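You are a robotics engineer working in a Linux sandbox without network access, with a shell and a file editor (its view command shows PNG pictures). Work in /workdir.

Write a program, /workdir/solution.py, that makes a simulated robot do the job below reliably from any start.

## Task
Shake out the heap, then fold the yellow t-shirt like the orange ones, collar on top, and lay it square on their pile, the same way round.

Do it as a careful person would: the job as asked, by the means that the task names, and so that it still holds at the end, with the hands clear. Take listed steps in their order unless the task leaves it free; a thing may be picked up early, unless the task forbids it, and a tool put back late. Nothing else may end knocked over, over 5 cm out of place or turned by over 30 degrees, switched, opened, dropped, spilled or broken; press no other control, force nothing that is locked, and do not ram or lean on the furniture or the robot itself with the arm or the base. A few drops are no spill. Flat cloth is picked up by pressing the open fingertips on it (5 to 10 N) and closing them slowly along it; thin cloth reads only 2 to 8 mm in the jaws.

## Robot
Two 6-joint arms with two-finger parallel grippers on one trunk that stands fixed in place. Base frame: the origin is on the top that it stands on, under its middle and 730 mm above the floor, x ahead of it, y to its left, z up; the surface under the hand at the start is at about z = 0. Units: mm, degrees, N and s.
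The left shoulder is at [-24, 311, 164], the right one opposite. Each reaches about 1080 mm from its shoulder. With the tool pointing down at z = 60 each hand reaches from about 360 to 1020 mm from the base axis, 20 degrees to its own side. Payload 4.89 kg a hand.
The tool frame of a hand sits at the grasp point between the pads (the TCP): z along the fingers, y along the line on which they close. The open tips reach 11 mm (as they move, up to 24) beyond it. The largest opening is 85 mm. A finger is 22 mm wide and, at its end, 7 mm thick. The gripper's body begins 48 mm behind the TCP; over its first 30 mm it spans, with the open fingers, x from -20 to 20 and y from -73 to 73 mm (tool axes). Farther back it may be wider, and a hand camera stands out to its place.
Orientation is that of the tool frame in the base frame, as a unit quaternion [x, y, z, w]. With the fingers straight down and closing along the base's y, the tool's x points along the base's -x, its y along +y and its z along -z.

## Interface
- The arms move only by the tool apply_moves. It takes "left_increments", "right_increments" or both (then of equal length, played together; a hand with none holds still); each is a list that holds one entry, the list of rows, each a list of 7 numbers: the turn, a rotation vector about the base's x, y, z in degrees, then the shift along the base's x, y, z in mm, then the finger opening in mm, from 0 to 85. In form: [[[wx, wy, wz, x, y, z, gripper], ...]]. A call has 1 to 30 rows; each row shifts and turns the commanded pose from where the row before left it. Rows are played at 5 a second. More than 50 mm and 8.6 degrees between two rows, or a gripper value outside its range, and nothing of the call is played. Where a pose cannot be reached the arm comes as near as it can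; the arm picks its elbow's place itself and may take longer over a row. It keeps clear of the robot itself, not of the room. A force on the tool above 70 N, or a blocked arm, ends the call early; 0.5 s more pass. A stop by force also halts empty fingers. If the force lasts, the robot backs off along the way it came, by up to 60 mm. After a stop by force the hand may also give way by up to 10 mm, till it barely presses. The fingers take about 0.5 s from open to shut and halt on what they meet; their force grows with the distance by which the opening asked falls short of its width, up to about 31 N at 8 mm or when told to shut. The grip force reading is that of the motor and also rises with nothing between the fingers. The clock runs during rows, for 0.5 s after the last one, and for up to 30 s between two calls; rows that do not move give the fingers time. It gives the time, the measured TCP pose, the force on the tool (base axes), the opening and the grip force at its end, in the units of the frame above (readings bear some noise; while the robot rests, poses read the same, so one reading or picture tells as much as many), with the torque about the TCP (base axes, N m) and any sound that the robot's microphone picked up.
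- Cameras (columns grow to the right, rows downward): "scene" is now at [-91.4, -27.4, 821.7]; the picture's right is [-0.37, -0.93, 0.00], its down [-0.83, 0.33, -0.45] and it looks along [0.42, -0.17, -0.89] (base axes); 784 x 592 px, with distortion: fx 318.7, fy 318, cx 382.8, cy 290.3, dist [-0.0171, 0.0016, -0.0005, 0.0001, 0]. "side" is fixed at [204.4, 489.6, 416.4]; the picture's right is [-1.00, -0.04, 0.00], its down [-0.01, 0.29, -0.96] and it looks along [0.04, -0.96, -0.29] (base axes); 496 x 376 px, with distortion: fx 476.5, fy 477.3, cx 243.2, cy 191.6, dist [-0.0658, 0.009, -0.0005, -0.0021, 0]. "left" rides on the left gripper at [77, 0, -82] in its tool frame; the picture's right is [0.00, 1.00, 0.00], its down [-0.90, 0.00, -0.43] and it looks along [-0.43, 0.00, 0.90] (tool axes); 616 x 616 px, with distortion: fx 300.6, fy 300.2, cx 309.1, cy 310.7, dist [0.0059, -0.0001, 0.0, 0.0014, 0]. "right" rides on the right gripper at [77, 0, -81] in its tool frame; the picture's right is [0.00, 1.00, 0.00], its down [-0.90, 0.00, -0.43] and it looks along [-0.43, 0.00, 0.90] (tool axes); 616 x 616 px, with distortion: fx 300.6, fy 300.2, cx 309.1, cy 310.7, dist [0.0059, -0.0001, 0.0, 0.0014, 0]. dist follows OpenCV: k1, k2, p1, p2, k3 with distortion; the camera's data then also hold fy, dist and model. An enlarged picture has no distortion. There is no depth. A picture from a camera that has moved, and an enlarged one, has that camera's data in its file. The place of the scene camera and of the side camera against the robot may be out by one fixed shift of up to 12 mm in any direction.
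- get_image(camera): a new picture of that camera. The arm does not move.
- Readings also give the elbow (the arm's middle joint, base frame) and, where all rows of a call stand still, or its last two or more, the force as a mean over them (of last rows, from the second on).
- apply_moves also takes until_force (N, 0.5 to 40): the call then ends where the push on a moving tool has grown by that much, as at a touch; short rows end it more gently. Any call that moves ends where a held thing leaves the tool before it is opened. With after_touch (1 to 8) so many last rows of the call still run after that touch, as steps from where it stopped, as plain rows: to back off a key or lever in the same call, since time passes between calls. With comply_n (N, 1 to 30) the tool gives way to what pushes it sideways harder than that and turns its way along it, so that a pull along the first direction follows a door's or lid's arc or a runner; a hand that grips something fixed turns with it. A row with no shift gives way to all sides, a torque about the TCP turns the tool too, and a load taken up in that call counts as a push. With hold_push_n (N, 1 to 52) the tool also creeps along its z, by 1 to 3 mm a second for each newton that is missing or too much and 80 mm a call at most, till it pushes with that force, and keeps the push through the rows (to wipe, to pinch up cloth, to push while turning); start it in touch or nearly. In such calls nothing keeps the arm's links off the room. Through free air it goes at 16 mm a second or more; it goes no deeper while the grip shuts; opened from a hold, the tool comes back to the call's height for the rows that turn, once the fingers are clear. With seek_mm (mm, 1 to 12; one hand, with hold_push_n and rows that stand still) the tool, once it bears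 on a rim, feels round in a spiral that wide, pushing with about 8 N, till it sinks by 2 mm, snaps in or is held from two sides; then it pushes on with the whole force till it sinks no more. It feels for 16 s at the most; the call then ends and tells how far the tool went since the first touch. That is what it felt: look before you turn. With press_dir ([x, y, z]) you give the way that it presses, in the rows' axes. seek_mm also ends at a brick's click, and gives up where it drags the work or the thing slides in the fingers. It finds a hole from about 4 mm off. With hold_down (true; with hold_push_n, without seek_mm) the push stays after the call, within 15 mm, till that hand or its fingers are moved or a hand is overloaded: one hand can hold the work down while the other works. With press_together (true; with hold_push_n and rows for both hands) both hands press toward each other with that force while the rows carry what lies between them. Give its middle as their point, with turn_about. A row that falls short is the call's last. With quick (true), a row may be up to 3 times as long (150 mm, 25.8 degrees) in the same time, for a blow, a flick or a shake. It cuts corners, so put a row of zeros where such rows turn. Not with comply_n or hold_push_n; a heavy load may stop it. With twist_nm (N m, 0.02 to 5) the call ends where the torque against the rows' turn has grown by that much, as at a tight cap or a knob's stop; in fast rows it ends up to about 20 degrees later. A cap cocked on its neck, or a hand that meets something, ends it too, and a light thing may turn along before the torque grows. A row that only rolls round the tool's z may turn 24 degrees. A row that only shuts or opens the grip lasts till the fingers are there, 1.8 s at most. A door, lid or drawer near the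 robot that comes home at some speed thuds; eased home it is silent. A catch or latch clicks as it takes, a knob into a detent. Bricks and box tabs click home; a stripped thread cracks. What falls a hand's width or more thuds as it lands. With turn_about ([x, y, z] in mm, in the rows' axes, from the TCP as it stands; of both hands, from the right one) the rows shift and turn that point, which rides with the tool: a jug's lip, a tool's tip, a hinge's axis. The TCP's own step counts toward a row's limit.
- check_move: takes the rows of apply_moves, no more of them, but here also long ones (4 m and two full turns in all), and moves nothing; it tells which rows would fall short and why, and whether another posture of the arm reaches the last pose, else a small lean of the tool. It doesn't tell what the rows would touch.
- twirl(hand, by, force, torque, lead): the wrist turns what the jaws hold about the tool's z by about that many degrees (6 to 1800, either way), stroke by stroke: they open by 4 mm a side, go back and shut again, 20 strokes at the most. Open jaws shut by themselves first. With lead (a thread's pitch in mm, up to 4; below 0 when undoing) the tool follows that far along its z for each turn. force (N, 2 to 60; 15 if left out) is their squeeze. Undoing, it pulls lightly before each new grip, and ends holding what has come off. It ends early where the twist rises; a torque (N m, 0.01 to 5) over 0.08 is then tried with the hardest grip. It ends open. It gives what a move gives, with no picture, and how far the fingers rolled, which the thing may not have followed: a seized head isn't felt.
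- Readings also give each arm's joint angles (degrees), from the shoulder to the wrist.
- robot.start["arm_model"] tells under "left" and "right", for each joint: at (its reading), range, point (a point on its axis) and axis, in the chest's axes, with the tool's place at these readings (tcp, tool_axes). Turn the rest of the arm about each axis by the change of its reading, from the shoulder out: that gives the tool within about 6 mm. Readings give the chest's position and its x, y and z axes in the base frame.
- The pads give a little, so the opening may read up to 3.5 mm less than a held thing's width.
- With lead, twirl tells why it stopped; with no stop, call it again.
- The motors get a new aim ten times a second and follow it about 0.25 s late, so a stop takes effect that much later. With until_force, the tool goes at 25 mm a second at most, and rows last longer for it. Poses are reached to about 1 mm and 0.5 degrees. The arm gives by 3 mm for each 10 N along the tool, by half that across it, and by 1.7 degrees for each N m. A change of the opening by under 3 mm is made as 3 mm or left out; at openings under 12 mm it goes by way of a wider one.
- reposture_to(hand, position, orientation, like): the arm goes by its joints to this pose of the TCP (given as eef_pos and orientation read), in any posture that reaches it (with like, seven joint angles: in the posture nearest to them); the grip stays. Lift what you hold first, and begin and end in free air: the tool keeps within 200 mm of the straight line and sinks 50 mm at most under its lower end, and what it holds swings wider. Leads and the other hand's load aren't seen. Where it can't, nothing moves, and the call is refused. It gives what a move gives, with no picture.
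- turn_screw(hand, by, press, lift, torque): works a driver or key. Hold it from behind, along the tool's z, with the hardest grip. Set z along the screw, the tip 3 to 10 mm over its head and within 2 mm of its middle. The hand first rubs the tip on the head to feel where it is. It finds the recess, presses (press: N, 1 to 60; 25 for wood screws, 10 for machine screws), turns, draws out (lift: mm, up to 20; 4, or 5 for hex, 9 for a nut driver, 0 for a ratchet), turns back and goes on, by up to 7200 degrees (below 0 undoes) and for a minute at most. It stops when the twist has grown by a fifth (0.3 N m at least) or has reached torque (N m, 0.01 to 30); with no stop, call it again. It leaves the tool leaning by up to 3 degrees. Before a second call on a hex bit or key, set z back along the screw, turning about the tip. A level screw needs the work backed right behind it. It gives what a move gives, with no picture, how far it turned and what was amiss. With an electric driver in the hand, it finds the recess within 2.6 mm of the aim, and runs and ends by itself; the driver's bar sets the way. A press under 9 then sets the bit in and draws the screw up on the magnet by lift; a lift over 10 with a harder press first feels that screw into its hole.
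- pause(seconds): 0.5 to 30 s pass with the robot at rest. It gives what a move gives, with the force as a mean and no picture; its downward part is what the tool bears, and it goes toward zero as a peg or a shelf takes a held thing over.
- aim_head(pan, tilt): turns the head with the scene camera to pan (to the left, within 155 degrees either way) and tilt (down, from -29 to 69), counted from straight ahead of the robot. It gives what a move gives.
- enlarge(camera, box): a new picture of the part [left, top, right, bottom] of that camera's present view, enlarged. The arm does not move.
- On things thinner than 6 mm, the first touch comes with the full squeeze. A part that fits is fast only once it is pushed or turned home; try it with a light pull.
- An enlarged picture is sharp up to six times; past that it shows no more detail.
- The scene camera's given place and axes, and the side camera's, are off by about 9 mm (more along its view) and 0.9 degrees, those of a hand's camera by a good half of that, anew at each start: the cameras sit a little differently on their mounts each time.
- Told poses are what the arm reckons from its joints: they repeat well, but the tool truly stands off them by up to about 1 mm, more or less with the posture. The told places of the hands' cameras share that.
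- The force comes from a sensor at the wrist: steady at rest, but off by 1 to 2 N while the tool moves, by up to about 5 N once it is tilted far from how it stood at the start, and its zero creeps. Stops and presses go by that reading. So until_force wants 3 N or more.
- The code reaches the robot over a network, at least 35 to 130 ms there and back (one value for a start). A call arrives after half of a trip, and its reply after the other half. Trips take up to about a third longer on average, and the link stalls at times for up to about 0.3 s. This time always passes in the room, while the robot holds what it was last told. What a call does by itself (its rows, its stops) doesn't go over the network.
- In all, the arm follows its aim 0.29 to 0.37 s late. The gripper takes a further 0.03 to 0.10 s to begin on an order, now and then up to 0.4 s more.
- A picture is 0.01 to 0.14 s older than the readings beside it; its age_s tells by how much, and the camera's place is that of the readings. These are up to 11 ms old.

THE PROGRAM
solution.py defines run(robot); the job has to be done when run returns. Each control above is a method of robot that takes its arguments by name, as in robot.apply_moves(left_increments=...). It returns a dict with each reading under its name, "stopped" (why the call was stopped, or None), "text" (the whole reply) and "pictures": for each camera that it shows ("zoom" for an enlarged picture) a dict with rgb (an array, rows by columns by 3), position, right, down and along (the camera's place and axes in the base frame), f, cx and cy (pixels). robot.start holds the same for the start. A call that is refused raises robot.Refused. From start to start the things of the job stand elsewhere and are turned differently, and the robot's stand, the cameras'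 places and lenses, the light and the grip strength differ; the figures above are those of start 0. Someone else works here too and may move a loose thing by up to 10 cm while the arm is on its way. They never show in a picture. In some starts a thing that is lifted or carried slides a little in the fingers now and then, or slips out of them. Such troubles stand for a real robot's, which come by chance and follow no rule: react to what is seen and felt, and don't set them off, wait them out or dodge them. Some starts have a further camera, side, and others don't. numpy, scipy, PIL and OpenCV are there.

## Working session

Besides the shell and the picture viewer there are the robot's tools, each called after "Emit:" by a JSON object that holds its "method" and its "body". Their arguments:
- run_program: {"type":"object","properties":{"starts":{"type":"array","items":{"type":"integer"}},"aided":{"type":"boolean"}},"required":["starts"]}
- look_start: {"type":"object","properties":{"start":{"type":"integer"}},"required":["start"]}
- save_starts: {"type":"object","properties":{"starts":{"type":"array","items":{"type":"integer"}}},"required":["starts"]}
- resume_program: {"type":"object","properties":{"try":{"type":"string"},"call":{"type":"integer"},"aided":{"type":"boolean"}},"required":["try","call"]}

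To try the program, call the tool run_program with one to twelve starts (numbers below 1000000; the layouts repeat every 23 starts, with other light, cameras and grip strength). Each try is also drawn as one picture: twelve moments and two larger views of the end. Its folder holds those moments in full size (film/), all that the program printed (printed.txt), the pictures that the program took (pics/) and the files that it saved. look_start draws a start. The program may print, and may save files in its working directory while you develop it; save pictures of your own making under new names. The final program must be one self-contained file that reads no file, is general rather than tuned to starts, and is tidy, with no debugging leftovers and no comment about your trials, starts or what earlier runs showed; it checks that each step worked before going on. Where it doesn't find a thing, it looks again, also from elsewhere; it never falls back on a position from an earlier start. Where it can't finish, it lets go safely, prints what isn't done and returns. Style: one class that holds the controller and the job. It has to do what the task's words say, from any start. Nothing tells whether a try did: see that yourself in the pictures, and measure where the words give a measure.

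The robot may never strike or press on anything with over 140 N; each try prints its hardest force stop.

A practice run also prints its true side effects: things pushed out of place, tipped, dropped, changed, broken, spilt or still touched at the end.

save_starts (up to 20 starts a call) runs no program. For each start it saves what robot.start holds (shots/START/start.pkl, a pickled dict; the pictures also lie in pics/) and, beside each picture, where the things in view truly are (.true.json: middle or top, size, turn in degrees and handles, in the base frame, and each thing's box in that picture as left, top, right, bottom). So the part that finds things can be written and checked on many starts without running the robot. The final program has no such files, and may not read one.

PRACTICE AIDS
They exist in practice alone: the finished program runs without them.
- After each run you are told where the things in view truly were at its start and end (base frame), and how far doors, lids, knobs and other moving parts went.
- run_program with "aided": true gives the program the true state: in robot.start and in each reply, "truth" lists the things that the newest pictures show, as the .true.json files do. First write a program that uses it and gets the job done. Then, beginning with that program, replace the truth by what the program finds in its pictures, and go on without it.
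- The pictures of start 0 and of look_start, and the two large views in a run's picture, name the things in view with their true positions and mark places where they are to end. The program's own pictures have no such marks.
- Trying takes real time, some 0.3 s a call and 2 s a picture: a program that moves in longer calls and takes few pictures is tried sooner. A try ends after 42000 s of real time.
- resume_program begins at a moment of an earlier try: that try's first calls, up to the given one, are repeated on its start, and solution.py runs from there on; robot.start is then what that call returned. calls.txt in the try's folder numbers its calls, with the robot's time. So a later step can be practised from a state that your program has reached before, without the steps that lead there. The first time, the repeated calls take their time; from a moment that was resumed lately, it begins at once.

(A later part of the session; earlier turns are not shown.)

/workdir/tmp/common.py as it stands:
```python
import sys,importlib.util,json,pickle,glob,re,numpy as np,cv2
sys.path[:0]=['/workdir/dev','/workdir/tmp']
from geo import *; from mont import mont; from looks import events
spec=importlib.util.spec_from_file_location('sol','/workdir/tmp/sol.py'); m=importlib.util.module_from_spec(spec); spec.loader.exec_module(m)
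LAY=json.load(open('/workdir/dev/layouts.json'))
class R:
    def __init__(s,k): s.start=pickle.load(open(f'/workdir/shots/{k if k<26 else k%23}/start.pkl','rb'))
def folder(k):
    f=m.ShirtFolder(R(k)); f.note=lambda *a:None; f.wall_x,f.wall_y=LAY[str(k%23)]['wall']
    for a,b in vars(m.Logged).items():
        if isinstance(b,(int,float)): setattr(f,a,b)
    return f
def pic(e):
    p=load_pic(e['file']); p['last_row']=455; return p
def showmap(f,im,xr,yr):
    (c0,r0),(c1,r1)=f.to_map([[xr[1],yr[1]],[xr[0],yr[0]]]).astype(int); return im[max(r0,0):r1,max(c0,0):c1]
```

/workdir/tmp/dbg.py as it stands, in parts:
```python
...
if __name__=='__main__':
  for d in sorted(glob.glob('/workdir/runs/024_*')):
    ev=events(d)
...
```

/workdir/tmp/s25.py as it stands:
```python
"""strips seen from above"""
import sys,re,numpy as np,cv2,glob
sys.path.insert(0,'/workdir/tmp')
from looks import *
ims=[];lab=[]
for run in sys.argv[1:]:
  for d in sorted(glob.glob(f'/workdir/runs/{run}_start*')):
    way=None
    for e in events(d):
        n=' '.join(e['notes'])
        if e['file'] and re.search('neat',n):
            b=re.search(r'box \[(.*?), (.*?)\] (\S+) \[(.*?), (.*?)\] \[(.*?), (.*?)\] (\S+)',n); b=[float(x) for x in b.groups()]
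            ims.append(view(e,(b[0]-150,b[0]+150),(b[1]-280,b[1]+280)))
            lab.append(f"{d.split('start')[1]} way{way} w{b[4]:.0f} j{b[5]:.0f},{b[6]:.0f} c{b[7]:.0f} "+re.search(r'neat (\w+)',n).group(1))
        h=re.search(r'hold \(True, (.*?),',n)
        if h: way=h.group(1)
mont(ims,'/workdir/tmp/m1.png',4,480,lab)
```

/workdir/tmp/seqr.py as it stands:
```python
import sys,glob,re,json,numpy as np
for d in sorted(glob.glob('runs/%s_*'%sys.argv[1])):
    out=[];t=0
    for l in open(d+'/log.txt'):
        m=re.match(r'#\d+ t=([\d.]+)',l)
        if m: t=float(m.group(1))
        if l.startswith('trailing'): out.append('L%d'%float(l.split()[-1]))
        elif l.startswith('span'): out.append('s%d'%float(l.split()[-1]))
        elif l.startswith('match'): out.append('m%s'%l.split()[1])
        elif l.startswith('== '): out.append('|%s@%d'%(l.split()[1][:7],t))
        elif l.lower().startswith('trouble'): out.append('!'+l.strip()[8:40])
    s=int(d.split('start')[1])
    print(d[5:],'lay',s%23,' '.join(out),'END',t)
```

```bash
cd /workdir; cat dev/final.py dev/w2.py > tmp/sol.py; sed -i "s#glob.glob('/workdir/runs/024_\*')#glob.glob('/workdir/runs/%s_*'%sys.argv[1])#" tmp/dbg.py; cd tmp; time python3 dbg.py 025
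```

```text
25_start55 t 97 822 (False, 1, -3)
      -1 cornerx 627 tip 145(>105) sh True hem True fit 0.40(>.55) len -28(28) par 0.996(.97) ax 0.99 out [True, True] | side True corner True
      1 cornerx 313 tip 146(>105) sh True hem False fit 0.00(>.55) len -5(28) par 0.999(.97) ax 0.99 out [True, True] | side False corner False
25_start55 t 117 926 (False, 1, 1)
      -1 cornerx 622 tip 148(>105) sh True hem False fit 0.37(>.55) len -6(28) par 0.992(.97) ax 0.99 out [True, True] | side True corner True
      1 cornerx 315 tip 148(>105) sh True hem False fit 0.00(>.55) len -5(28) par 1.000(.97) ax 0.98 out [True, True] | side False corner False
25_start55 t 138 905 (False, 1, 1)
      -1 cornerx 617 tip 145(>105) sh True hem False fit 0.30(>.55) len 3(28) par 0.991(.97) ax 0.98 out [True, True] | side True corner True
      1 cornerx 289 tip 144(>105) sh True hem False fit 0.00(>.55) len -3(28) par 1.000(.97) ax 0.99 out [True, True] | side False corner False
25_start55 t 237 913 (True, 1, 1)
      -1 cornerx 612 tip 149(>105) sh True hem True fit 0.79(>.55) len -18(28) par 0.999(.97) ax 1.00 out [True, True] | side True corner True
      1 cornerx 328 tip 140(>105) sh True hem True fit 0.89(>.55) len -13(28) par 1.000(.97) ax 0.99 out [True, True] | side True corner True
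25_start55 t 282 902 (True, -1, 6)
      -1 cornerx 687 tip 145(>105) sh False hem False fit 0.15(>.55) len -11(28) par 1.000(.97) ax 1.00 out [False, False] | side True corner True
      1 cornerx 406 tip 151(>105) sh True hem True fit 0.92(>.55) len -12(28) par 0.999(.97) ax 0.99 out [True, True] | side True corner True
25_start57 t 127 1014 (True, 1, 5)
      -1 cornerx 563 tip 137(>105) sh True hem True fit 0.91(>.55) len -8(28) par 1.000(.97) ax 1.00 out [True, True] | side True corner True
      1 cornerx 217 tip 141(>105) sh True hem True fit 0.82(>.55) len -12(28) par 0.999(.97) ax 1.00 out [True, True] | side True corner True
25_start57 t 284 922 (True, -1, 4)
      -1 cornerx 560 tip 131(>105) sh True hem True fit 0.83(>.55) len -9(28) par 1.000(.97) ax 1.00 out [True, True] | side True corner True
      1 cornerx 224 tip 137(>105) sh True hem True fit 0.94(>.55) len -9(28) par 0.999(.97) ax 1.00 out [True, True] | side True corner True
25_start59 t 92 962 (False, 1, -2)
      -1 cornerx 589 tip 147(>105) sh True hem True fit 0.73(>.55) len -48(28) par 0.998(.97) ax 0.99 out [True, True] | side True corner True
      1 cornerx 297 tip 149(>105) sh True hem True fit 0.43(>.55) len -52(28) par 0.999(.97) ax 0.96 out [True, True] | side True corner True
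25_start59 t 118 1108 (True, -1, 11)
      -1 cornerx 580 tip 151(>105) sh True hem True fit 0.73(>.55) len -25(28) par 0.999(.97) ax 0.99 out [True, True] | side True corner True
      1 cornerx 271 tip 150(>105) sh True hem True fit 0.96(>.55) len -20(28) par 0.999(.97) ax 0.98 out [True, True] | side True corner True
25_start59 t 165 1012 (True, -1, -12)
      -1 cornerx 553 tip 142(>105) sh True hem True fit 0.94(>.55) len 3(28) par 0.994(.97) ax 0.97 out [False, False] | side True corner True
      1 cornerx 226 tip 131(>105) sh True hem True fit 0.75(>.55) len 17(28) par 0.983(.97) ax 0.97 out [True, True] | side True corner True
25_start59 t 211 986 (True, -1, 0)
      -1 cornerx 660 tip 148(>105) sh False hem False fit 0.06(>.55) len 3(28) par 0.999(.97) ax 1.00 out [False, False] | side False corner False
      1 cornerx 333 tip 146(>105) sh True hem True fit 0.79(>.55) len 1(28) par 0.995(.97) ax 1.00 out [True, True] | side True corner True
25_start65 t 108 1011 (True, -1, 2)
      -1 cornerx 582 tip 135(>105) sh True hem True fit 0.72(>.55) len 1(28) par 0.995(.97) ax 1.00 out [True, True] | side False corner False
      1 cornerx 237 tip 139(>105) sh True hem True fit 0.94(>.55) len -8(28) par 0.999(.97) ax 1.00 out [True, True] | side True corner True
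25_start65 t 170 877 (True, -1, -14)
      -1 cornerx 602 tip 142(>105) sh False hem True fit 0.32(>.55) len -4(28) par 0.991(.97) ax 0.99 out [False, False] | side True corner True
      1 cornerx 239 tip 133(>105) sh True hem True fit 0.91(>.55) len 12(28) par 0.995(.97) ax 0.97 out [True, True] | side True corner True
25_start65 t 212 927 (False, -1, -8)
      -1 cornerx 653 tip 135(>105) sh False hem False fit 0.20(>.55) len -2(28) par 0.999(.97) ax 1.00 out [False, False] | side True corner True
      1 cornerx 329 tip 146(>105) sh True hem True fit 0.47(>.55) len 2(28) par 0.959(.97) ax 1.00 out [True, True] | side True corner True
25_start65 t 267 856 (True, -1, -14)
      -1 cornerx 395 tip 131(>105) sh True hem False fit 0.00(>.55) len 14(28) par 1.000(.97) ax 0.89 out [True, True] | side False corner False
      1 cornerx 183 tip 139(>105) sh True hem True fit 0.66(>.55) len -25(28) par 0.999(.97) ax 0.98 out [True, True] | side True corner True
25_start67 t 154 942 (True, -1, 6)
      -1 cornerx 572 tip 148(>105) sh True hem True fit 0.66(>.55) len -25(28) par 1.000(.97) ax 1.00 out [True, True] | side True corner True
      1 cornerx 245 tip 153(>105) sh True hem True fit 0.94(>.55) len -24(28) par 1.000(.97) ax 0.99 out [True, True] | side True corner True
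25_start68 t 204 976 (True, 1, -5)
      -1 cornerx 521 tip 139(>105) sh True hem True fit 0.91(>.55) len -4(28) par 0.999(.97) ax 1.00 out [True, True] | side True corner True
      1 cornerx 211 tip 146(>105) sh True hem True fit 0.92(>.55) len -6(28) par 1.000(.97) ax 1.00 out [True, True] | side True corner True
25_start69 t 174 828 (False, -1, -1)
      -1 cornerx 450 tip 156(>105) sh True hem True fit 0.23(>.55) len -45(28) par 1.000(.97) ax 0.95 out [True, True] | side True corner True
      1 cornerx 193 tip 151(>105) sh True hem True fit 0.79(>.55) len -36(28) par 0.999(.97) ax 1.00 out [True, True] | side True corner True
25_start69 t 193 1156 (True, 1, -3)
      -1 cornerx 532 tip 152(>105) sh True hem True fit 0.89(>.55) len -6(28) par 1.000(.97) ax 1.00 out [True, True] | side True corner True
      1 cornerx 205 tip 150(>105) sh True hem True fit 0.84(>.55) len -4(28) par 1.000(.97) ax 1.00 out [True, True] | side True corner True
25_start70 t 88 543 None
      -1 cornerx 469 tip 106(>105) sh True hem True fit 0.65(>.55) len -30(28) par 0.985(.97) ax 1.00 out [True, True] | side False corner True
      1 cornerx 110 tip 124(>105) sh True hem False fit 0.17(>.55) len -16(28) par 0.982(.97) ax 0.99 out [False, False] | side False corner True
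25_start70 t 158 561 (False, 1, -2)
      -1 cornerx 472 tip 111(>105) sh True hem True fit 0.79(>.55) len -12(28) par 0.997(.97) ax 1.00 out [True, True] | side True corner True
      1 cornerx 159 tip 126(>105) sh True hem True fit 0.85(>.55) len -17(28) par 0.996(.97) ax 0.99 out [False, False] | side False corner True
25_start70 t 182 629 (False, 1, 0)
      -1 no tip | side True corner True
      1 cornerx 123 tip 125(>105) sh True hem True fit 0.81(>.55) len -5(28) par 0.999(.97) ax 0.99 out [True, False] | side True corner True
25_start70 t 205 612 (False, 1, 1)
      -1 no tip | side True corner True
      1 cornerx 133 tip 136(>105) sh True hem True fit 0.66(>.55) len -13(28) par 0.998(.97) ax 0.99 out [False, False] | side True corner True
25_start71 t 117 1215 (True, 1, -4)
      -1 cornerx 522 tip 151(>105) sh True hem True fit 0.93(>.55) len -11(28) par 1.000(.97) ax 1.00 out [True, True] | side True corner True
      1 cornerx 190 tip 148(>105) sh True hem True fit 0.84(>.55) len -9(28) par 1.000(.97) ax 1.00 out [True, True] | side True corner True
25_start71 t 163 973 (True, -1, -4)
      -1 cornerx 609 tip 151(>105) sh True hem True fit 0.67(>.55) len 5(28) par 0.978(.97) ax 0.98 out [False, False] | side True corner True
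      1 cornerx 333 tip 145(>105) sh True hem True fit 0.92(>.55) len -6(28) par 0.999(.97) ax 1.00 out [True, True] | side True corner True
25_start71 t 218 983 (False, -1, -4)
      -1 cornerx 616 tip 142(>105) sh False hem True fit 0.68(>.55) len 4(28) par 1.000(.97) ax 0.98 out [False, False] | side True corner True
      1 cornerx 288 tip 131(>105) sh True hem True fit 0.71(>.55) len 17(28) par 0.967(.97) ax 0.97 out [True, True] | side True corner True
25_start71 t 244 978 (True, -1, -6)
      -1 cornerx 539 tip 126(>105) sh True hem True fit 0.86(>.55) len 11(28) par 0.998(.97) ax 1.00 out [True, True] | side True corner True
      1 cornerx 206 tip 133(>105) sh True hem True fit 0.92(>.55) len 9(28) par 1.000(.97) ax 1.00 out [True, True] | side True corner True
25_start73 t 106 615 (False, -1, 3)
      -1 cornerx 508 tip 135(>105) sh True hem False fit 0.38(>.55) len 20(28) par 0.984(.97) ax 0.99 out [True, True] | side True corner True
      1 cornerx 191 tip 142(>105) sh True hem True fit 0.38(>.55) len -36(28) par 0.997(.97) ax 0.98 out [False, False] | side True corner True
25_start73 t 129 562 None
      -1 cornerx 508 tip 130(>105) sh True hem False fit 0.35(>.55) len 29(28) par 0.982(.97) ax 0.99 out [True, True] | side False corner True
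      1 cornerx 173 tip 130(>105) sh False hem True fit 0.25(>.55) len -25(28) par 0.990(.97) ax 0.99 out [False, False] | side False corner True
25_start73 t 193 635 (False, 1, 2)
      -1 cornerx 480 tip 113(>105) sh True hem True fit 0.76(>.55) len 1(28) par 1.000(.97) ax 1.00 out [True, True] | side True corner True
      1 cornerx 165 tip 114(>105) sh True hem True fit 0.84(>.55) len 19(28) par 0.974(.97) ax 0.99 out [False, False] | side True corner True
25_start73 t 217 727 (False, 1, -3)
      -1 cornerx 460 tip 110(>105) sh True hem True fit 0.93(>.55) len 8(28) par 1.000(.97) ax 1.00 out [True, True] | side True corner True
      1 cornerx 152 tip 118(>105) sh True hem True fit 0.94(>.55) len 11(28) par 0.997(.97) ax 1.00 out [True, False] | side True corner True
25_start73 t 246 707 (False, 1, -1)
      -1 cornerx 461 tip 110(>105) sh True hem True fit 0.78(>.55) len 8(28) par 0.998(.97) ax 1.00 out [True, True] | side True corner True
      1 cornerx 147 tip 127(>105) sh True hem True fit 0.93(>.55) len 7(28) par 0.994(.97) ax 1.00 out [False, False] | side True corner True
25_start93 t 146 557 (False, -1, -6)
      -1 cornerx 447 tip 120(>105) sh True hem False fit 0.08(>.55) len -11(28) par 0.998(.97) ax 0.95 out [False, False] | side False corner True
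      1 cornerx 153 tip 145(>105) sh True hem True fit 0.29(>.55) len -50(28) par 0.997(.97) ax 0.97 out [True, True] | side True corner True
25_start93 t 163 721 (False, -1, -1)
      -1 cornerx 494 tip 141(>105) sh True hem False fit 0.22(>.55) len 2(28) par 0.986(.97) ax 0.99 out [False, False] | side True corner True
      1 cornerx 174 tip 144(>105) sh True hem False fit 0.20(>.55) len -2(28) par 1.000(.97) ax 0.99 out [True, True] | side True corner True
25_start93 t 181 643 (False, -1, -1)
      -1 cornerx 493 tip 146(>105) sh True hem False fit 0.26(>.55) len -4(28) par 0.984(.97) ax 0.99 out [False, False] | side True corner True
      1 cornerx 181 tip 139(>105) sh True hem True fit 0.83(>.55) len -53(28) par 1.000(.97) ax 0.99 out [True, True] | side True corner True
25_start93 t 255 608 (False, -1, 0)
      -1 cornerx 471 tip 139(>105) sh True hem True fit 0.56(>.55) len -34(28) par 0.995(.97) ax 1.00 out [True, True] | side True corner True
      1 cornerx 158 tip 133(>105) sh True hem True fit 0.36(>.55) len -29(28) par 1.000(.97) ax 0.99 out [False, False] | side True corner True
25_start93 t 272 562 (False, 1, 11)
      -1 cornerx 496 tip 101(>105) sh True hem True fit 0.75(>.55) len -25(28) par 0.992(.97) ax 0.99 out [True, True] | side True corner True
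      1 cornerx 201 tip 130(>105) sh True hem True fit 0.69(>.55) len -1(28) par 0.998(.97) ax 0.96 out [False, False] | side False corner True
25_start93 t 291 849 (True, 1, -1)
      -1 cornerx 463 tip 147(>105) sh True hem True fit 0.83(>.55) len 6(28) par 0.998(.97) ax 1.00 out [True, True] | side True corner True
      1 cornerx 142 tip 142(>105) sh True hem True fit 0.87(>.55) len -0(28) par 1.000(.97) ax 1.00 out [False, False] | side True corner True
25_start96 t 90 594 (True, 1, 2)
      -1 cornerx 456 tip 147(>105) sh True hem True fit 0.80(>.55) len -19(28) par 0.999(.97) ax 1.00 out [True, True] | side False corner True
      1 cornerx 176 tip 143(>105) sh True hem True fit 0.74(>.55) len -13(28) par 0.995(.97) ax 0.99 out [False, False] | side False corner True
25_start96 t 131 839 (True, -1, 6)
      -1 cornerx 569 tip 148(>105) sh False hem False fit 0.04(>.55) len 16(28) par 0.987(.97) ax 1.00 out [False, False] | side True corner True
      1 cornerx 261 tip 152(>105) sh True hem True fit 0.87(>.55) len -26(28) par 0.994(.97) ax 0.99 out [True, True] | side True corner True
25_start96 t 284 817 (True, 1, 7)
      -1 cornerx 466 tip 128(>105) sh True hem True fit 0.77(>.55) len -8(28) par 0.993(.97) ax 1.00 out [True, True] | side True corner True
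      1 cornerx 134 tip 128(>105) sh True hem True fit 0.78(>.55) len -9(28) par 0.999(.97) ax 0.99 out [True, False] | side True corner True
real	0m8.007s
user	0m8.252s
sys	0m0.160s
```

```bash
cd /workdir; python3 tmp/s25.py 024; python3 tmp/seqr.py 024; grep -h "== stack\|== fold_sides" runs/025_start65/log.txt runs/025_start93/log.txt; diff <(sed -n '/def fold_plan/,/def work_x/p;/def fold_sides/,/def measure/p' runs/024_start52/solution.py | head -60) <(sed -n '/def fold_plan/,/def work_x/p;/def fold_sides/,/def measure/p' dev/final.py)
```

```text
024_start1013 lay 1 m211 |shake_o@16 L301 L413 L502 |spread@90 s548 m576 |shake_o@102 L517 |spread@129 s549 m461 |spread@157 s413 m633 |fold_si@181 s465 |stack@193 |check_p@217 END 226.0
024_start12033 lay 4 m195 |shake_o@17 L501 |spread@49 s526 m483 |shake_o@63 L524 |spread@96 s566 m759 |spread@133 s373 m731 |fold_si@159 s461 |stack@170 |check_p@195 |set_dow@205 m371 |shake_o@206 L478 |spread@239 s502 m496 |spread@263 s410 m771 |fold_si@286 s461 END 298.6
024_start2050 lay 3 m220 |shake_o@16 L377 L483 |spread@68 s527 m462 |shake_o@81 L500 |spread@112 s527 m595 |spread@139 s406 m1148 |fold_si@164 s449 |stack@175 |check_p@195 |set_dow@204 m461 |shake_o@206 L466 |spread@236 s512 m372 |shake_o@249 L527 |spread@281 s580 m823 END 308.3
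024_start47 lay 1 m214 |shake_o@15 L200 L347 L407 L460 |spread@100 s481 m531 |spread@124 s353 m673 |shake_o@136 L492 |spread@169 s519 m228 |shake_o@181 L520 |spread@217 s568 m188 |shake_o@231 L462 L491 |spread@272 s565 m572 |spread@296 s341 m644 |fold_si@318 s453 |stack@330 |check_p@350 END 358.1
024_start50 lay 4 m191 |shake_o@16 L333 L490 |spread@65 s533 m485 |spread@88 s359 m679 |shake_o@99 L480 |spread@130 s527 m542 |spread@154 s412 m645 |shake_o@165 L477 |spread@193 s527 m507 |shake_o@205 L506 |spread@238 s550 m450 |spread@262 s235 m375 END 274.8
024_start5071 lay 11 m249 |shake_o@15 L465 |spread@41 s491 m301 |shake_o@53 L363 L447 L486 |spread@129 s544 m905 |spread@155 s371 m1145 |fold_si@178 s459 |unfold@190 |spread@203 s462 m904 |fold_si@229 s459 |stack@242 |check_p@269 |set_dow@278 m440 END 279.5
024_start52 lay 6 m234 |shake_o@13 L336 L504 |spread@56 s555 m1135 |spread@82 s383 m1023 |spread@107 s370 m943 |fold_si@131 s445 |stack@142 |check_p@167 |set_dow@176 m446 |shake_o@178 L465 |spread@210 s510 m322 |shake_o@223 L552 |spread@253 s586 m862 |spread@281 s385 m811 END 307.5
024_start54 lay 8 m248 |shake_o@15 L401 L483 |spread@57 s522 m535 |spread@83 s407 m1319 |fold_si@107 s461 |stack@118 |check_p@142 |set_dow@150 m471 |shake_o@151 L476 |spread@182 s512 m336 |shake_o@195 L509 |spread@221 s569 m764 |spread@248 s394 m903 |fold_si@275 s458 |stack@287 |check_p@310 END 319.2
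024_start6085 lay 13 m231 |shake_o@14 L275 L486 |spread@61 s523 m682 |spread@88 s382 m927 |spread@114 s398 m1182 |fold_si@139 s464 |stack@152 |check_p@172 |set_dow@180 m421 |shake_o@181 L476 |spread@211 s489 m334 |shake_o@223 L495 |spread@255 s544 m749 |spread@281 s385 m899 |fold_si@306 s462 |stack@319 |check_p@340 END 348.2
024_start63 lay 17 m246 |shake_o@13 L381 L483 |spread@58 s528 m433 |spread@84 s394 m1061 |fold_si@108 s444 |stack@119 |check_p@143 |set_dow@151 m471 |shake_o@152 L486 |spread@185 s523 m612 |spread@210 s403 m926 |fold_si@233 s443 |stack@245 |check_p@268 END 277.3
024_start64 lay 18 m249 |shake_o@14 L449 L413 L408 L430 L500 |spread@120 s582 m998 |spread@146 s404 m932 |fold_si@172 s451 |stack@183 |check_p@209 |set_dow@218 m453 |shake_o@219 L473 |spread@251 s509 m290 END 265.1
024_start66 lay 20 m236 |shake_o@15 L360 L410 L464 |spread@74 s512 m765 |spread@101 s384 m775 |fold_si@127 s453 |stack@142 |check_p@162 |set_dow@171 m395 |shake_o@172 L476 |spread@206 s518 m346 |shake_o@220 L520 |spread@251 s566 m769 |spread@279 s404 m749 |fold_si@308 s442 |stack@320 |check_p@341 END 349.8
== fold_sides 125.0
== fold_sides 181.9
== fold_sides 275.4
== fold_sides 298.5
3c3
<         width = float(np.clip(self.pile[2][1] + 6, 203, 210))
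---
>         width = float(np.clip(self.pile[2][1] + 5, 203, 206))
30,60d29
<     def fold_sides(self,*a):
<         self.note('== fold_sides',self.state['clock']); super().fold_sides(*a)
<     def stack(self,strip):
<         global WAIST_INSET, INWARD
<         k=int(round(10*self.robot.start['right_eef_pos'][0]))
<         WAIST_INSET,INWARD=VARIANTS[(k+self.packets)%4]; self.packets+=1
<         self.note('== stack',self.state['clock'],WAIST_INSET,INWARD); super().stack(strip)
<     def waist_grasps(self,path):
<         g=super().waist_grasps(path); self.note('waist',[int(g[h].tilts[0]) for h in HANDS]); return g
<     def carry(self,path,tilts=None):
<         super().carry(path,tilts)
<         if tilts:
<             self.views()
<             if len(path)>3:
<                 for inward in (17-INWARD,INWARD):
<                     with contextlib.suppress(NoWay):
<                         super().carry([path[-1]._replace(inward=inward,rows=3)],tilts); self.note('inward',inward); self.pic('scene')
<     def check_pile(self):
<         self.note('== check_pile',self.state['clock'])
<         try:
<             poses={h:self.pose(h) for h in HANDS}; middle,angle,_=self.pile
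<             self.move(**{h:self.withdrawal(h) for h in HANDS}); self.note('before pat'); self.views()
<             routes={}
<             for h,p in poses.items():
<                 lean=p[4:6]; low=62+14*math.sin(math.radians(np.linalg.norm(lean))); routes[h]=[]
<                 for across in (45,80):
<                     xy=middle+[-100,SIDE[h]*across]@turned(angle) if across>60 else p[:2]-8*direction(angle)
<                     routes[h]+=[stop(xy,105,grip=14,wish=lean),stop(z=low,wish=lean,speed=150),stop(z=low,wish=lean),stop(z=105,wish=lean)]
<             self.move(**routes); self.note('after pat'); self.views()
<         except Trouble as t: self.note('PAT TROUBLE',t)
<         super().check_pile(); self.note('accepted')
```

View /workdir/tmp/m1.png

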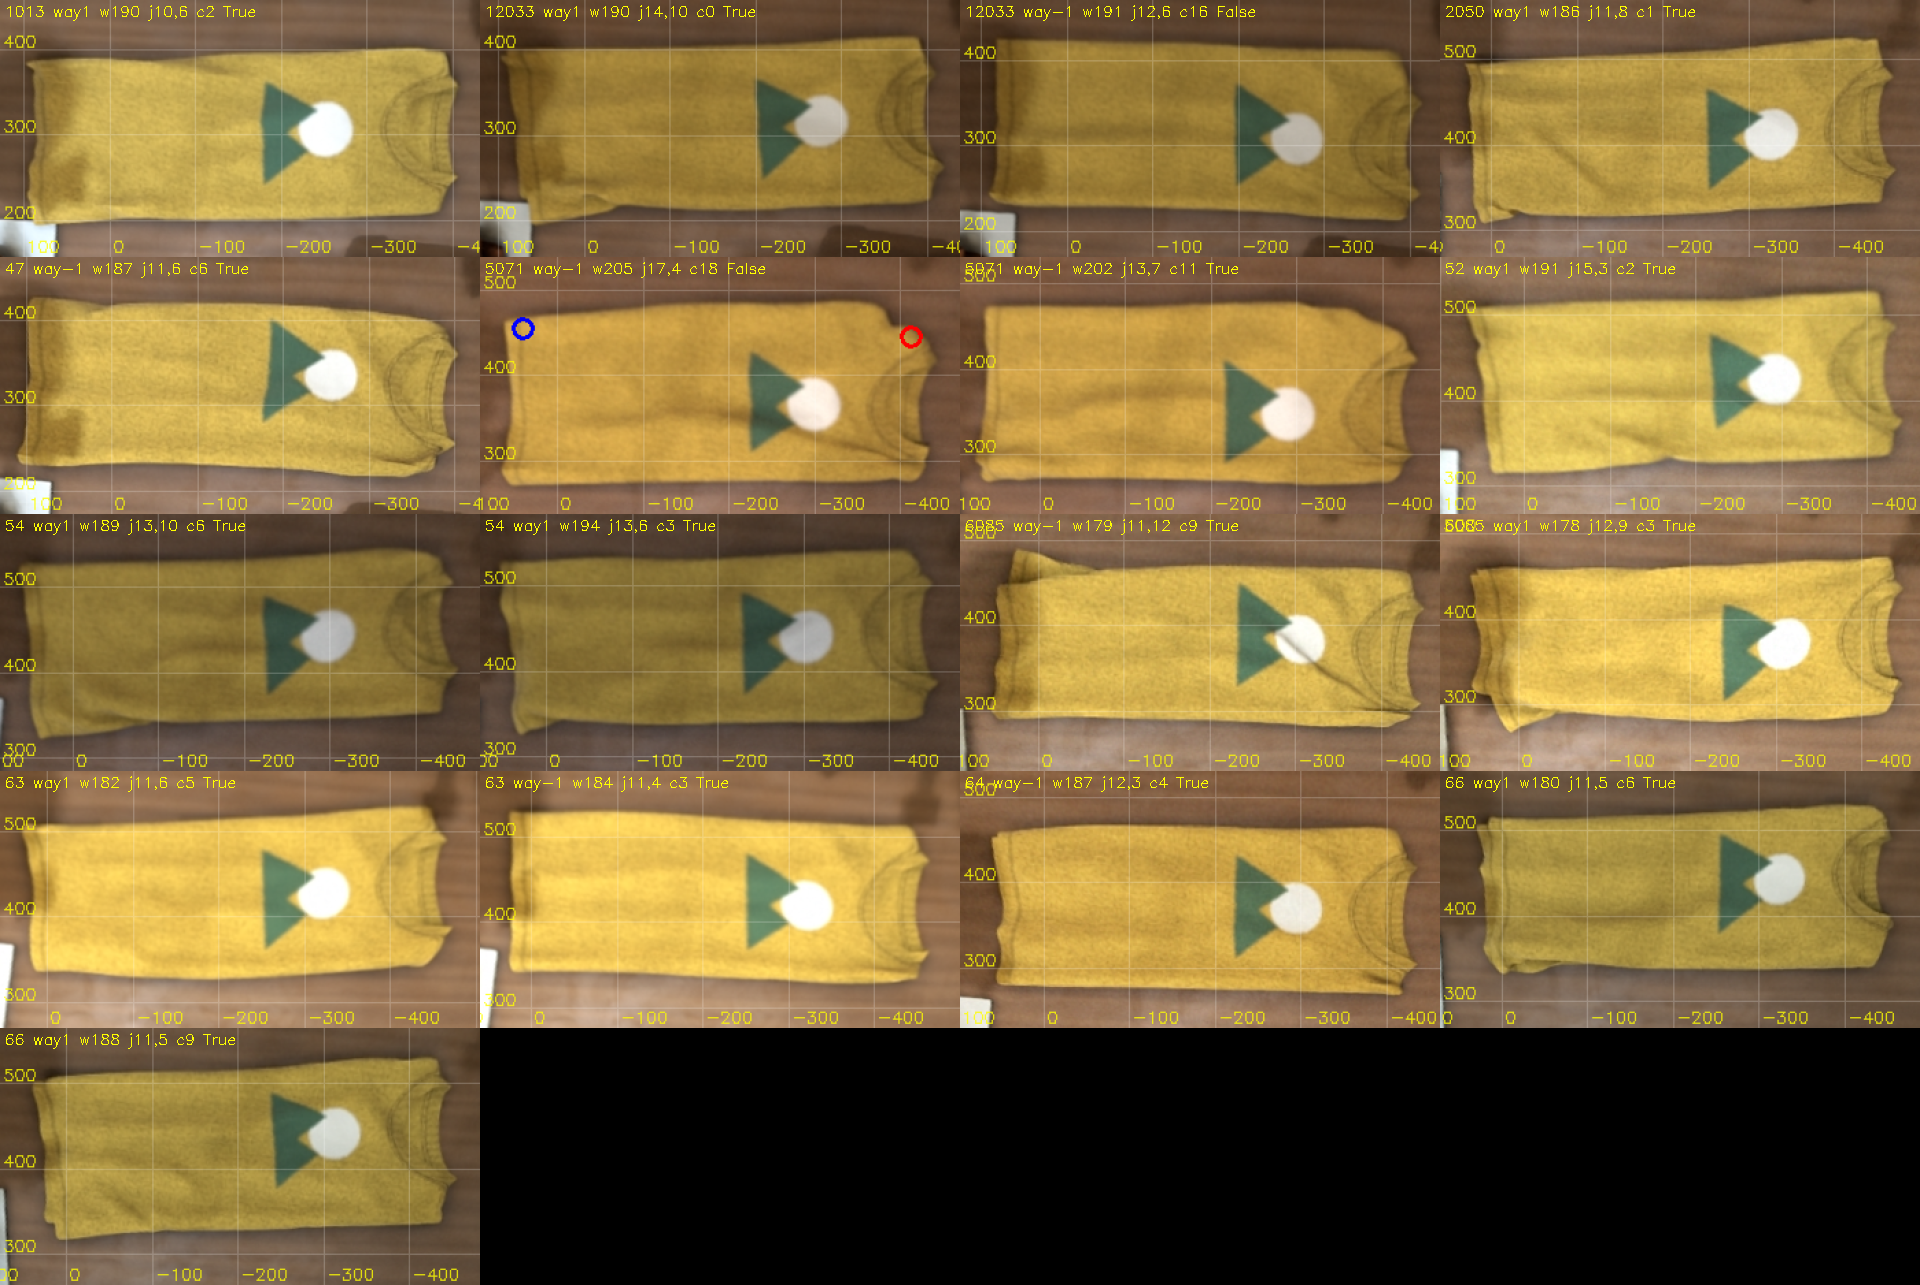

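```bash
cd /workdir/tmp; cat a24.py; python3 a24.py 025; python3 w24.py 025; python3 c24.py 025; echo; python3 w24.py 024
```

```text
"""table of each packet: truth box corners in the pile frame at hang, laid, released, patted"""
import sys,glob,re,json,numpy as np
def fr(T):
    o=[t for t in T if 'orange' in t['name']]; y=[t for t in T if 'yellow' in t['name']]
    return (max(o,key=lambda t:t['centre'][2]) if o else None),(y[0] if y else None)
for d in sorted(glob.glob('runs/%s_*'%sys.argv[1])):
    stage=None; pile=None
    for l in open(d+'/log.txt'):
        if l.startswith('== stack'): print(d[5:],l.strip()[3:]); stage='strip'; seen=set()
        elif l.startswith('waist'): stage='hang'
        elif l.startswith('inward'): stage='in'+l.split()[1]
        elif 'apply_moves' in l and stage and stage.startswith('in') and '[3]' not in l: stage='laid'
        elif l.startswith('before pat'): stage='free'
        elif l.startswith('after pat'): stage='pat'
        elif l.startswith(('== set_down','== shake')): stage=None
        elif l.startswith('   truth') and stage:
            o,y=fr(json.loads(l[9:]))
            if o and o['centre'][2]>30: pile=o
            if not y or stage in seen or not pile: continue
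            seen.add(stage)
            if stage=='strip': continue
            a=np.radians(pile['yaw']+90); M=np.array([[np.cos(a),np.sin(a)],[-np.sin(a),np.cos(a)]]); c=np.array(pile['centre'][:2])
            f=lambda P:((np.array(P)[...,:2]-c)@M.T).round().astype(int)
            C=f(y['corners']); O=f(y['own_corners']); z=np.array(y['corners'])[:,2].astype(int)
            print('   %-7s'%stage,'across',C[:,1].min(),C[:,1].max(),'w',np.ptp(C[:,1]),'along',C[:,0].min(),C[:,0].max(),'top',int(y['top_z']),'hem',sorted(O[:2,1].tolist()),'neck',f(y['neck']).tolist(),'C',[(*map(int,p),int(h)) for p,h in zip(C,z)] if stage in('free','pat') else '')
    55 15.0 5.0 way -1 strip [190, 188, 186, 186, 186, 186] top 32.0 packet [214, 209, 201, 195] d [24, 21, 15, 9] hemgap 86->116 sleeves 130->66 top 89.0
    57 15.0 5.0 way 1 strip [184, 186, 188, 187, 187, 200] top 26.0 packet [206, 202, 191, 192] d [22, 16, 3, 5] hemgap 91->98 sleeves 123->73 top 94.0
    57 22.0 -3.0 way -1 strip [198, 196, 200, 202, 202, 196] top 29.0 packet [229, 219, 209, 205] d [31, 23, 9, 3] hemgap 79->51 sleeves 94->-13 top 85.0
    59 22.0 -3.0 way -1 strip [193, 197, 202, 213, 231, 223] top 30.0 packet [227, 215, 217, 214] d [34, 18, 15, 1] hemgap 204->168 sleeves 78->-30 top 87.0
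    67 22.0 -3.0 way -1 strip [192, 196, 196, 202, 202, 206] top 28.0 packet [212, 212, 210, 209] d [20, 16, 14, 7] hemgap 91->122 sleeves 111->3 top 88.0
    68 22.0 -3.0 way 1 strip [186, 194, 198, 196, 202, 210] top 22.0 packet [215, 212, 206, 200] d [29, 18, 8, 4] hemgap 94->109 sleeves 113->23 top 83.0
    69 22.0 -3.0 way 1 strip [190, 192, 190, 192, 196, 202] top 26.0 packet [192, 192, 190, 192] d [2, 0, 0, 0] hemgap 90->83 sleeves 126->61 top 84.0
    71 22.0 -3.0 way -1 strip [185, 189, 197, 210, 217, 217] top 29.0 packet [202, 200, 198, 204] d [17, 11, 1, -6] hemgap 114->147 sleeves 105->30 top 87.0
    96 22.0 -3.0 way -1 strip [194, 194, 196, 196, 198, 198] top 24.0 packet [199, 201, 197, 195] d [5, 7, 1, -1] hemgap 77->67 sleeves 114->32 top 82.0
    96 15.0 5.0 way 1 strip [194, 202, 200, 202, 190, 190] top 29.0 packet [221, 215, 211, 209] d [27, 13, 11, 7] hemgap 111->140 sleeves 92->14 top 87.0
    55 ends [-4, 12] sides [-5, 3] true [-6, 0] sum [9, -2] true -6 jut [13, 7] collar 6 true -1 turn -1 corners [-1, 11, 7, 12] top 89.0
    57 ends [-6, 18] sides [-14, 8] true [-14, 11] sum [11, -6] true -3 jut [15, 8] collar 2 true 8 turn 3 corners [0, 10, 10, 7] top 94.0
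    57 ends [-4, 6] sides [6, 8] true [11, 1] sum [2, 14] true 11 jut [16, 10] collar 4 true -5 turn 0 corners [10, 8, 1, 13] top 85.0
    59 ends [-5, 13] sides [14, 3] true [15, 2] sum [8, 17] true 17 jut [20, 12] collar 27 true 8 turn -1 corners [7, 3, 7, 12] top 87.0
    67 ends [-7, 5] sides [0, 2] true [-8, -7] sum [-2, 2] true -16 jut [11, 3] collar 6 true -10 turn -2 corners [15, 11, 6, 12] top 88.0
    68 ends [-3, 9] sides [-9, 7] true [-6, 9] sum [5, -2] true 2 jut [13, 7] collar 9 true -2 turn 1 corners [7, 9, 10, 6] top 83.0
    69 ends [1, 8] sides [-9, -10] true [-9, -9] sum [8, -19] true -17 jut [14, 3] collar 2 true -3 turn -2 corners [7, 12, 9, 2] top 84.0
    71 ends [-2, 4] sides [4, -3] true [2, -10] sum [2, 1] true -7 jut [13, 8] collar 8 true -8 turn -1 corners [13, -1, 5, 10] top 87.0
    96 ends [-4, 6] sides [-4, -6] true [-17, -12] sum [2, -10] true -30 jut [8, 4] collar 2 true -6 turn -2 corners [10, 13, 9, 8] top 82.0
    96 ends [-4, 8] sides [8, -1] true [4, -7] sum [4, 7] true -3 jut [15, 6] collar 9 true -18 turn -2 corners [10, 11, 9, 4] top 87.0

  1013 22.0 12.0 way 1 strip [194, 194, 192, 194, 184, 192] top 26.0 packet [220, 217, 208, 194] d [26, 23, 16, 0] hemgap 51->104 sleeves 128->28 top 96.0
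 12033 32.0 5.0 way 1 strip [195, 194, 191, 191, 183, 204] top 25.0 packet [233, 221, 205, 193] d [38, 27, 14, 2] hemgap 75->116 sleeves 100->40 top 80.0
  2050 32.0 5.0 way 1 strip [193, 193, 189, 189, 185, 183] top 24.0 packet [247, 228, 208, 194] d [54, 35, 19, 5] hemgap 59->88 sleeves 92->19 top 83.0
    47 32.0 5.0 way -1 strip [186, 192, 190, 190, 186, 192] top 28.0 packet [230, 227, 208, 194] d [44, 35, 18, 4] hemgap 73->112 sleeves 139->46 top 84.0
  5071 32.0 5.0 way -1 strip [192, 204, 210, 206, 200, 200] top 34.0 packet [208, 224, 210, 200] d [16, 20, 0, -6] hemgap 103->125 sleeves 93->6 top 106.0
    52 32.0 12.0 way 1 strip [194, 194, 189, 191, 194, 193] top 26.0 packet [232, 222, 202, 192] d [38, 28, 13, 1] hemgap 63->83 sleeves 126->23 top 86.0
    54 32.0 5.0 way 1 strip [191, 195, 191, 188, 187, 197] top 30.0 packet [240, 222, 202, 184] d [49, 27, 11, -4] hemgap 69->125 sleeves 43->5 top 80.0
    54 22.0 12.0 way 1 strip [198, 198, 194, 194, 194, 194] top 26.0 packet [237, 225, 201, 193] d [39, 27, 7, -1] hemgap 71->119 sleeves 121->54 top 82.0
  6085 32.0 5.0 way -1 strip [182, 184, 180, 180, 172, 192] top 32.0 packet [201, 194, 182, 176] d [19, 10, 2, -4] hemgap 78->114 sleeves 142->62 top 82.0
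  6085 22.0 12.0 way 1 strip [184, 186, 180, 180, 172, 188] top 28.0 packet [220, 205, 189, 178] d [36, 19, 9, -2] hemgap 89->142 sleeves 149->82 top 82.0
    63 32.0 5.0 way 1 strip [185, 187, 185, 185, 179, 171] top 25.0 packet [223, 216, 204, 192] d [38, 29, 19, 7] hemgap 69->100 sleeves 117->46 top 81.0
    63 22.0 12.0 way -1 strip [183, 185, 186, 185, 187, 185] top 28.0 packet [230, 220, 210, 204] d [47, 35, 24, 19] hemgap 50->106 sleeves 114->44 top 83.0
    64 32.0 5.0 way -1 strip [192, 190, 188, 188, 188, 182] top 24.0 packet [224, 211, 199, 193] d [32, 21, 11, 5] hemgap 69->139 sleeves 123->68 top 83.0
    66 22.0 5.0 way 1 strip [190, 187, 185, 181, 172, 180] top 29.0 packet [238, 224, 204, 182] d [48, 37, 19, 1] hemgap 85->165 sleeves 110->29 top 82.0
    66 32.0 12.0 way 1 strip [194, 195, 191, 188, 186, 191] top 25.0 packet [220, 209, 195, 185] d [26, 14, 4, -3] hemgap 61->86 sleeves 110->67 top 78.0
```

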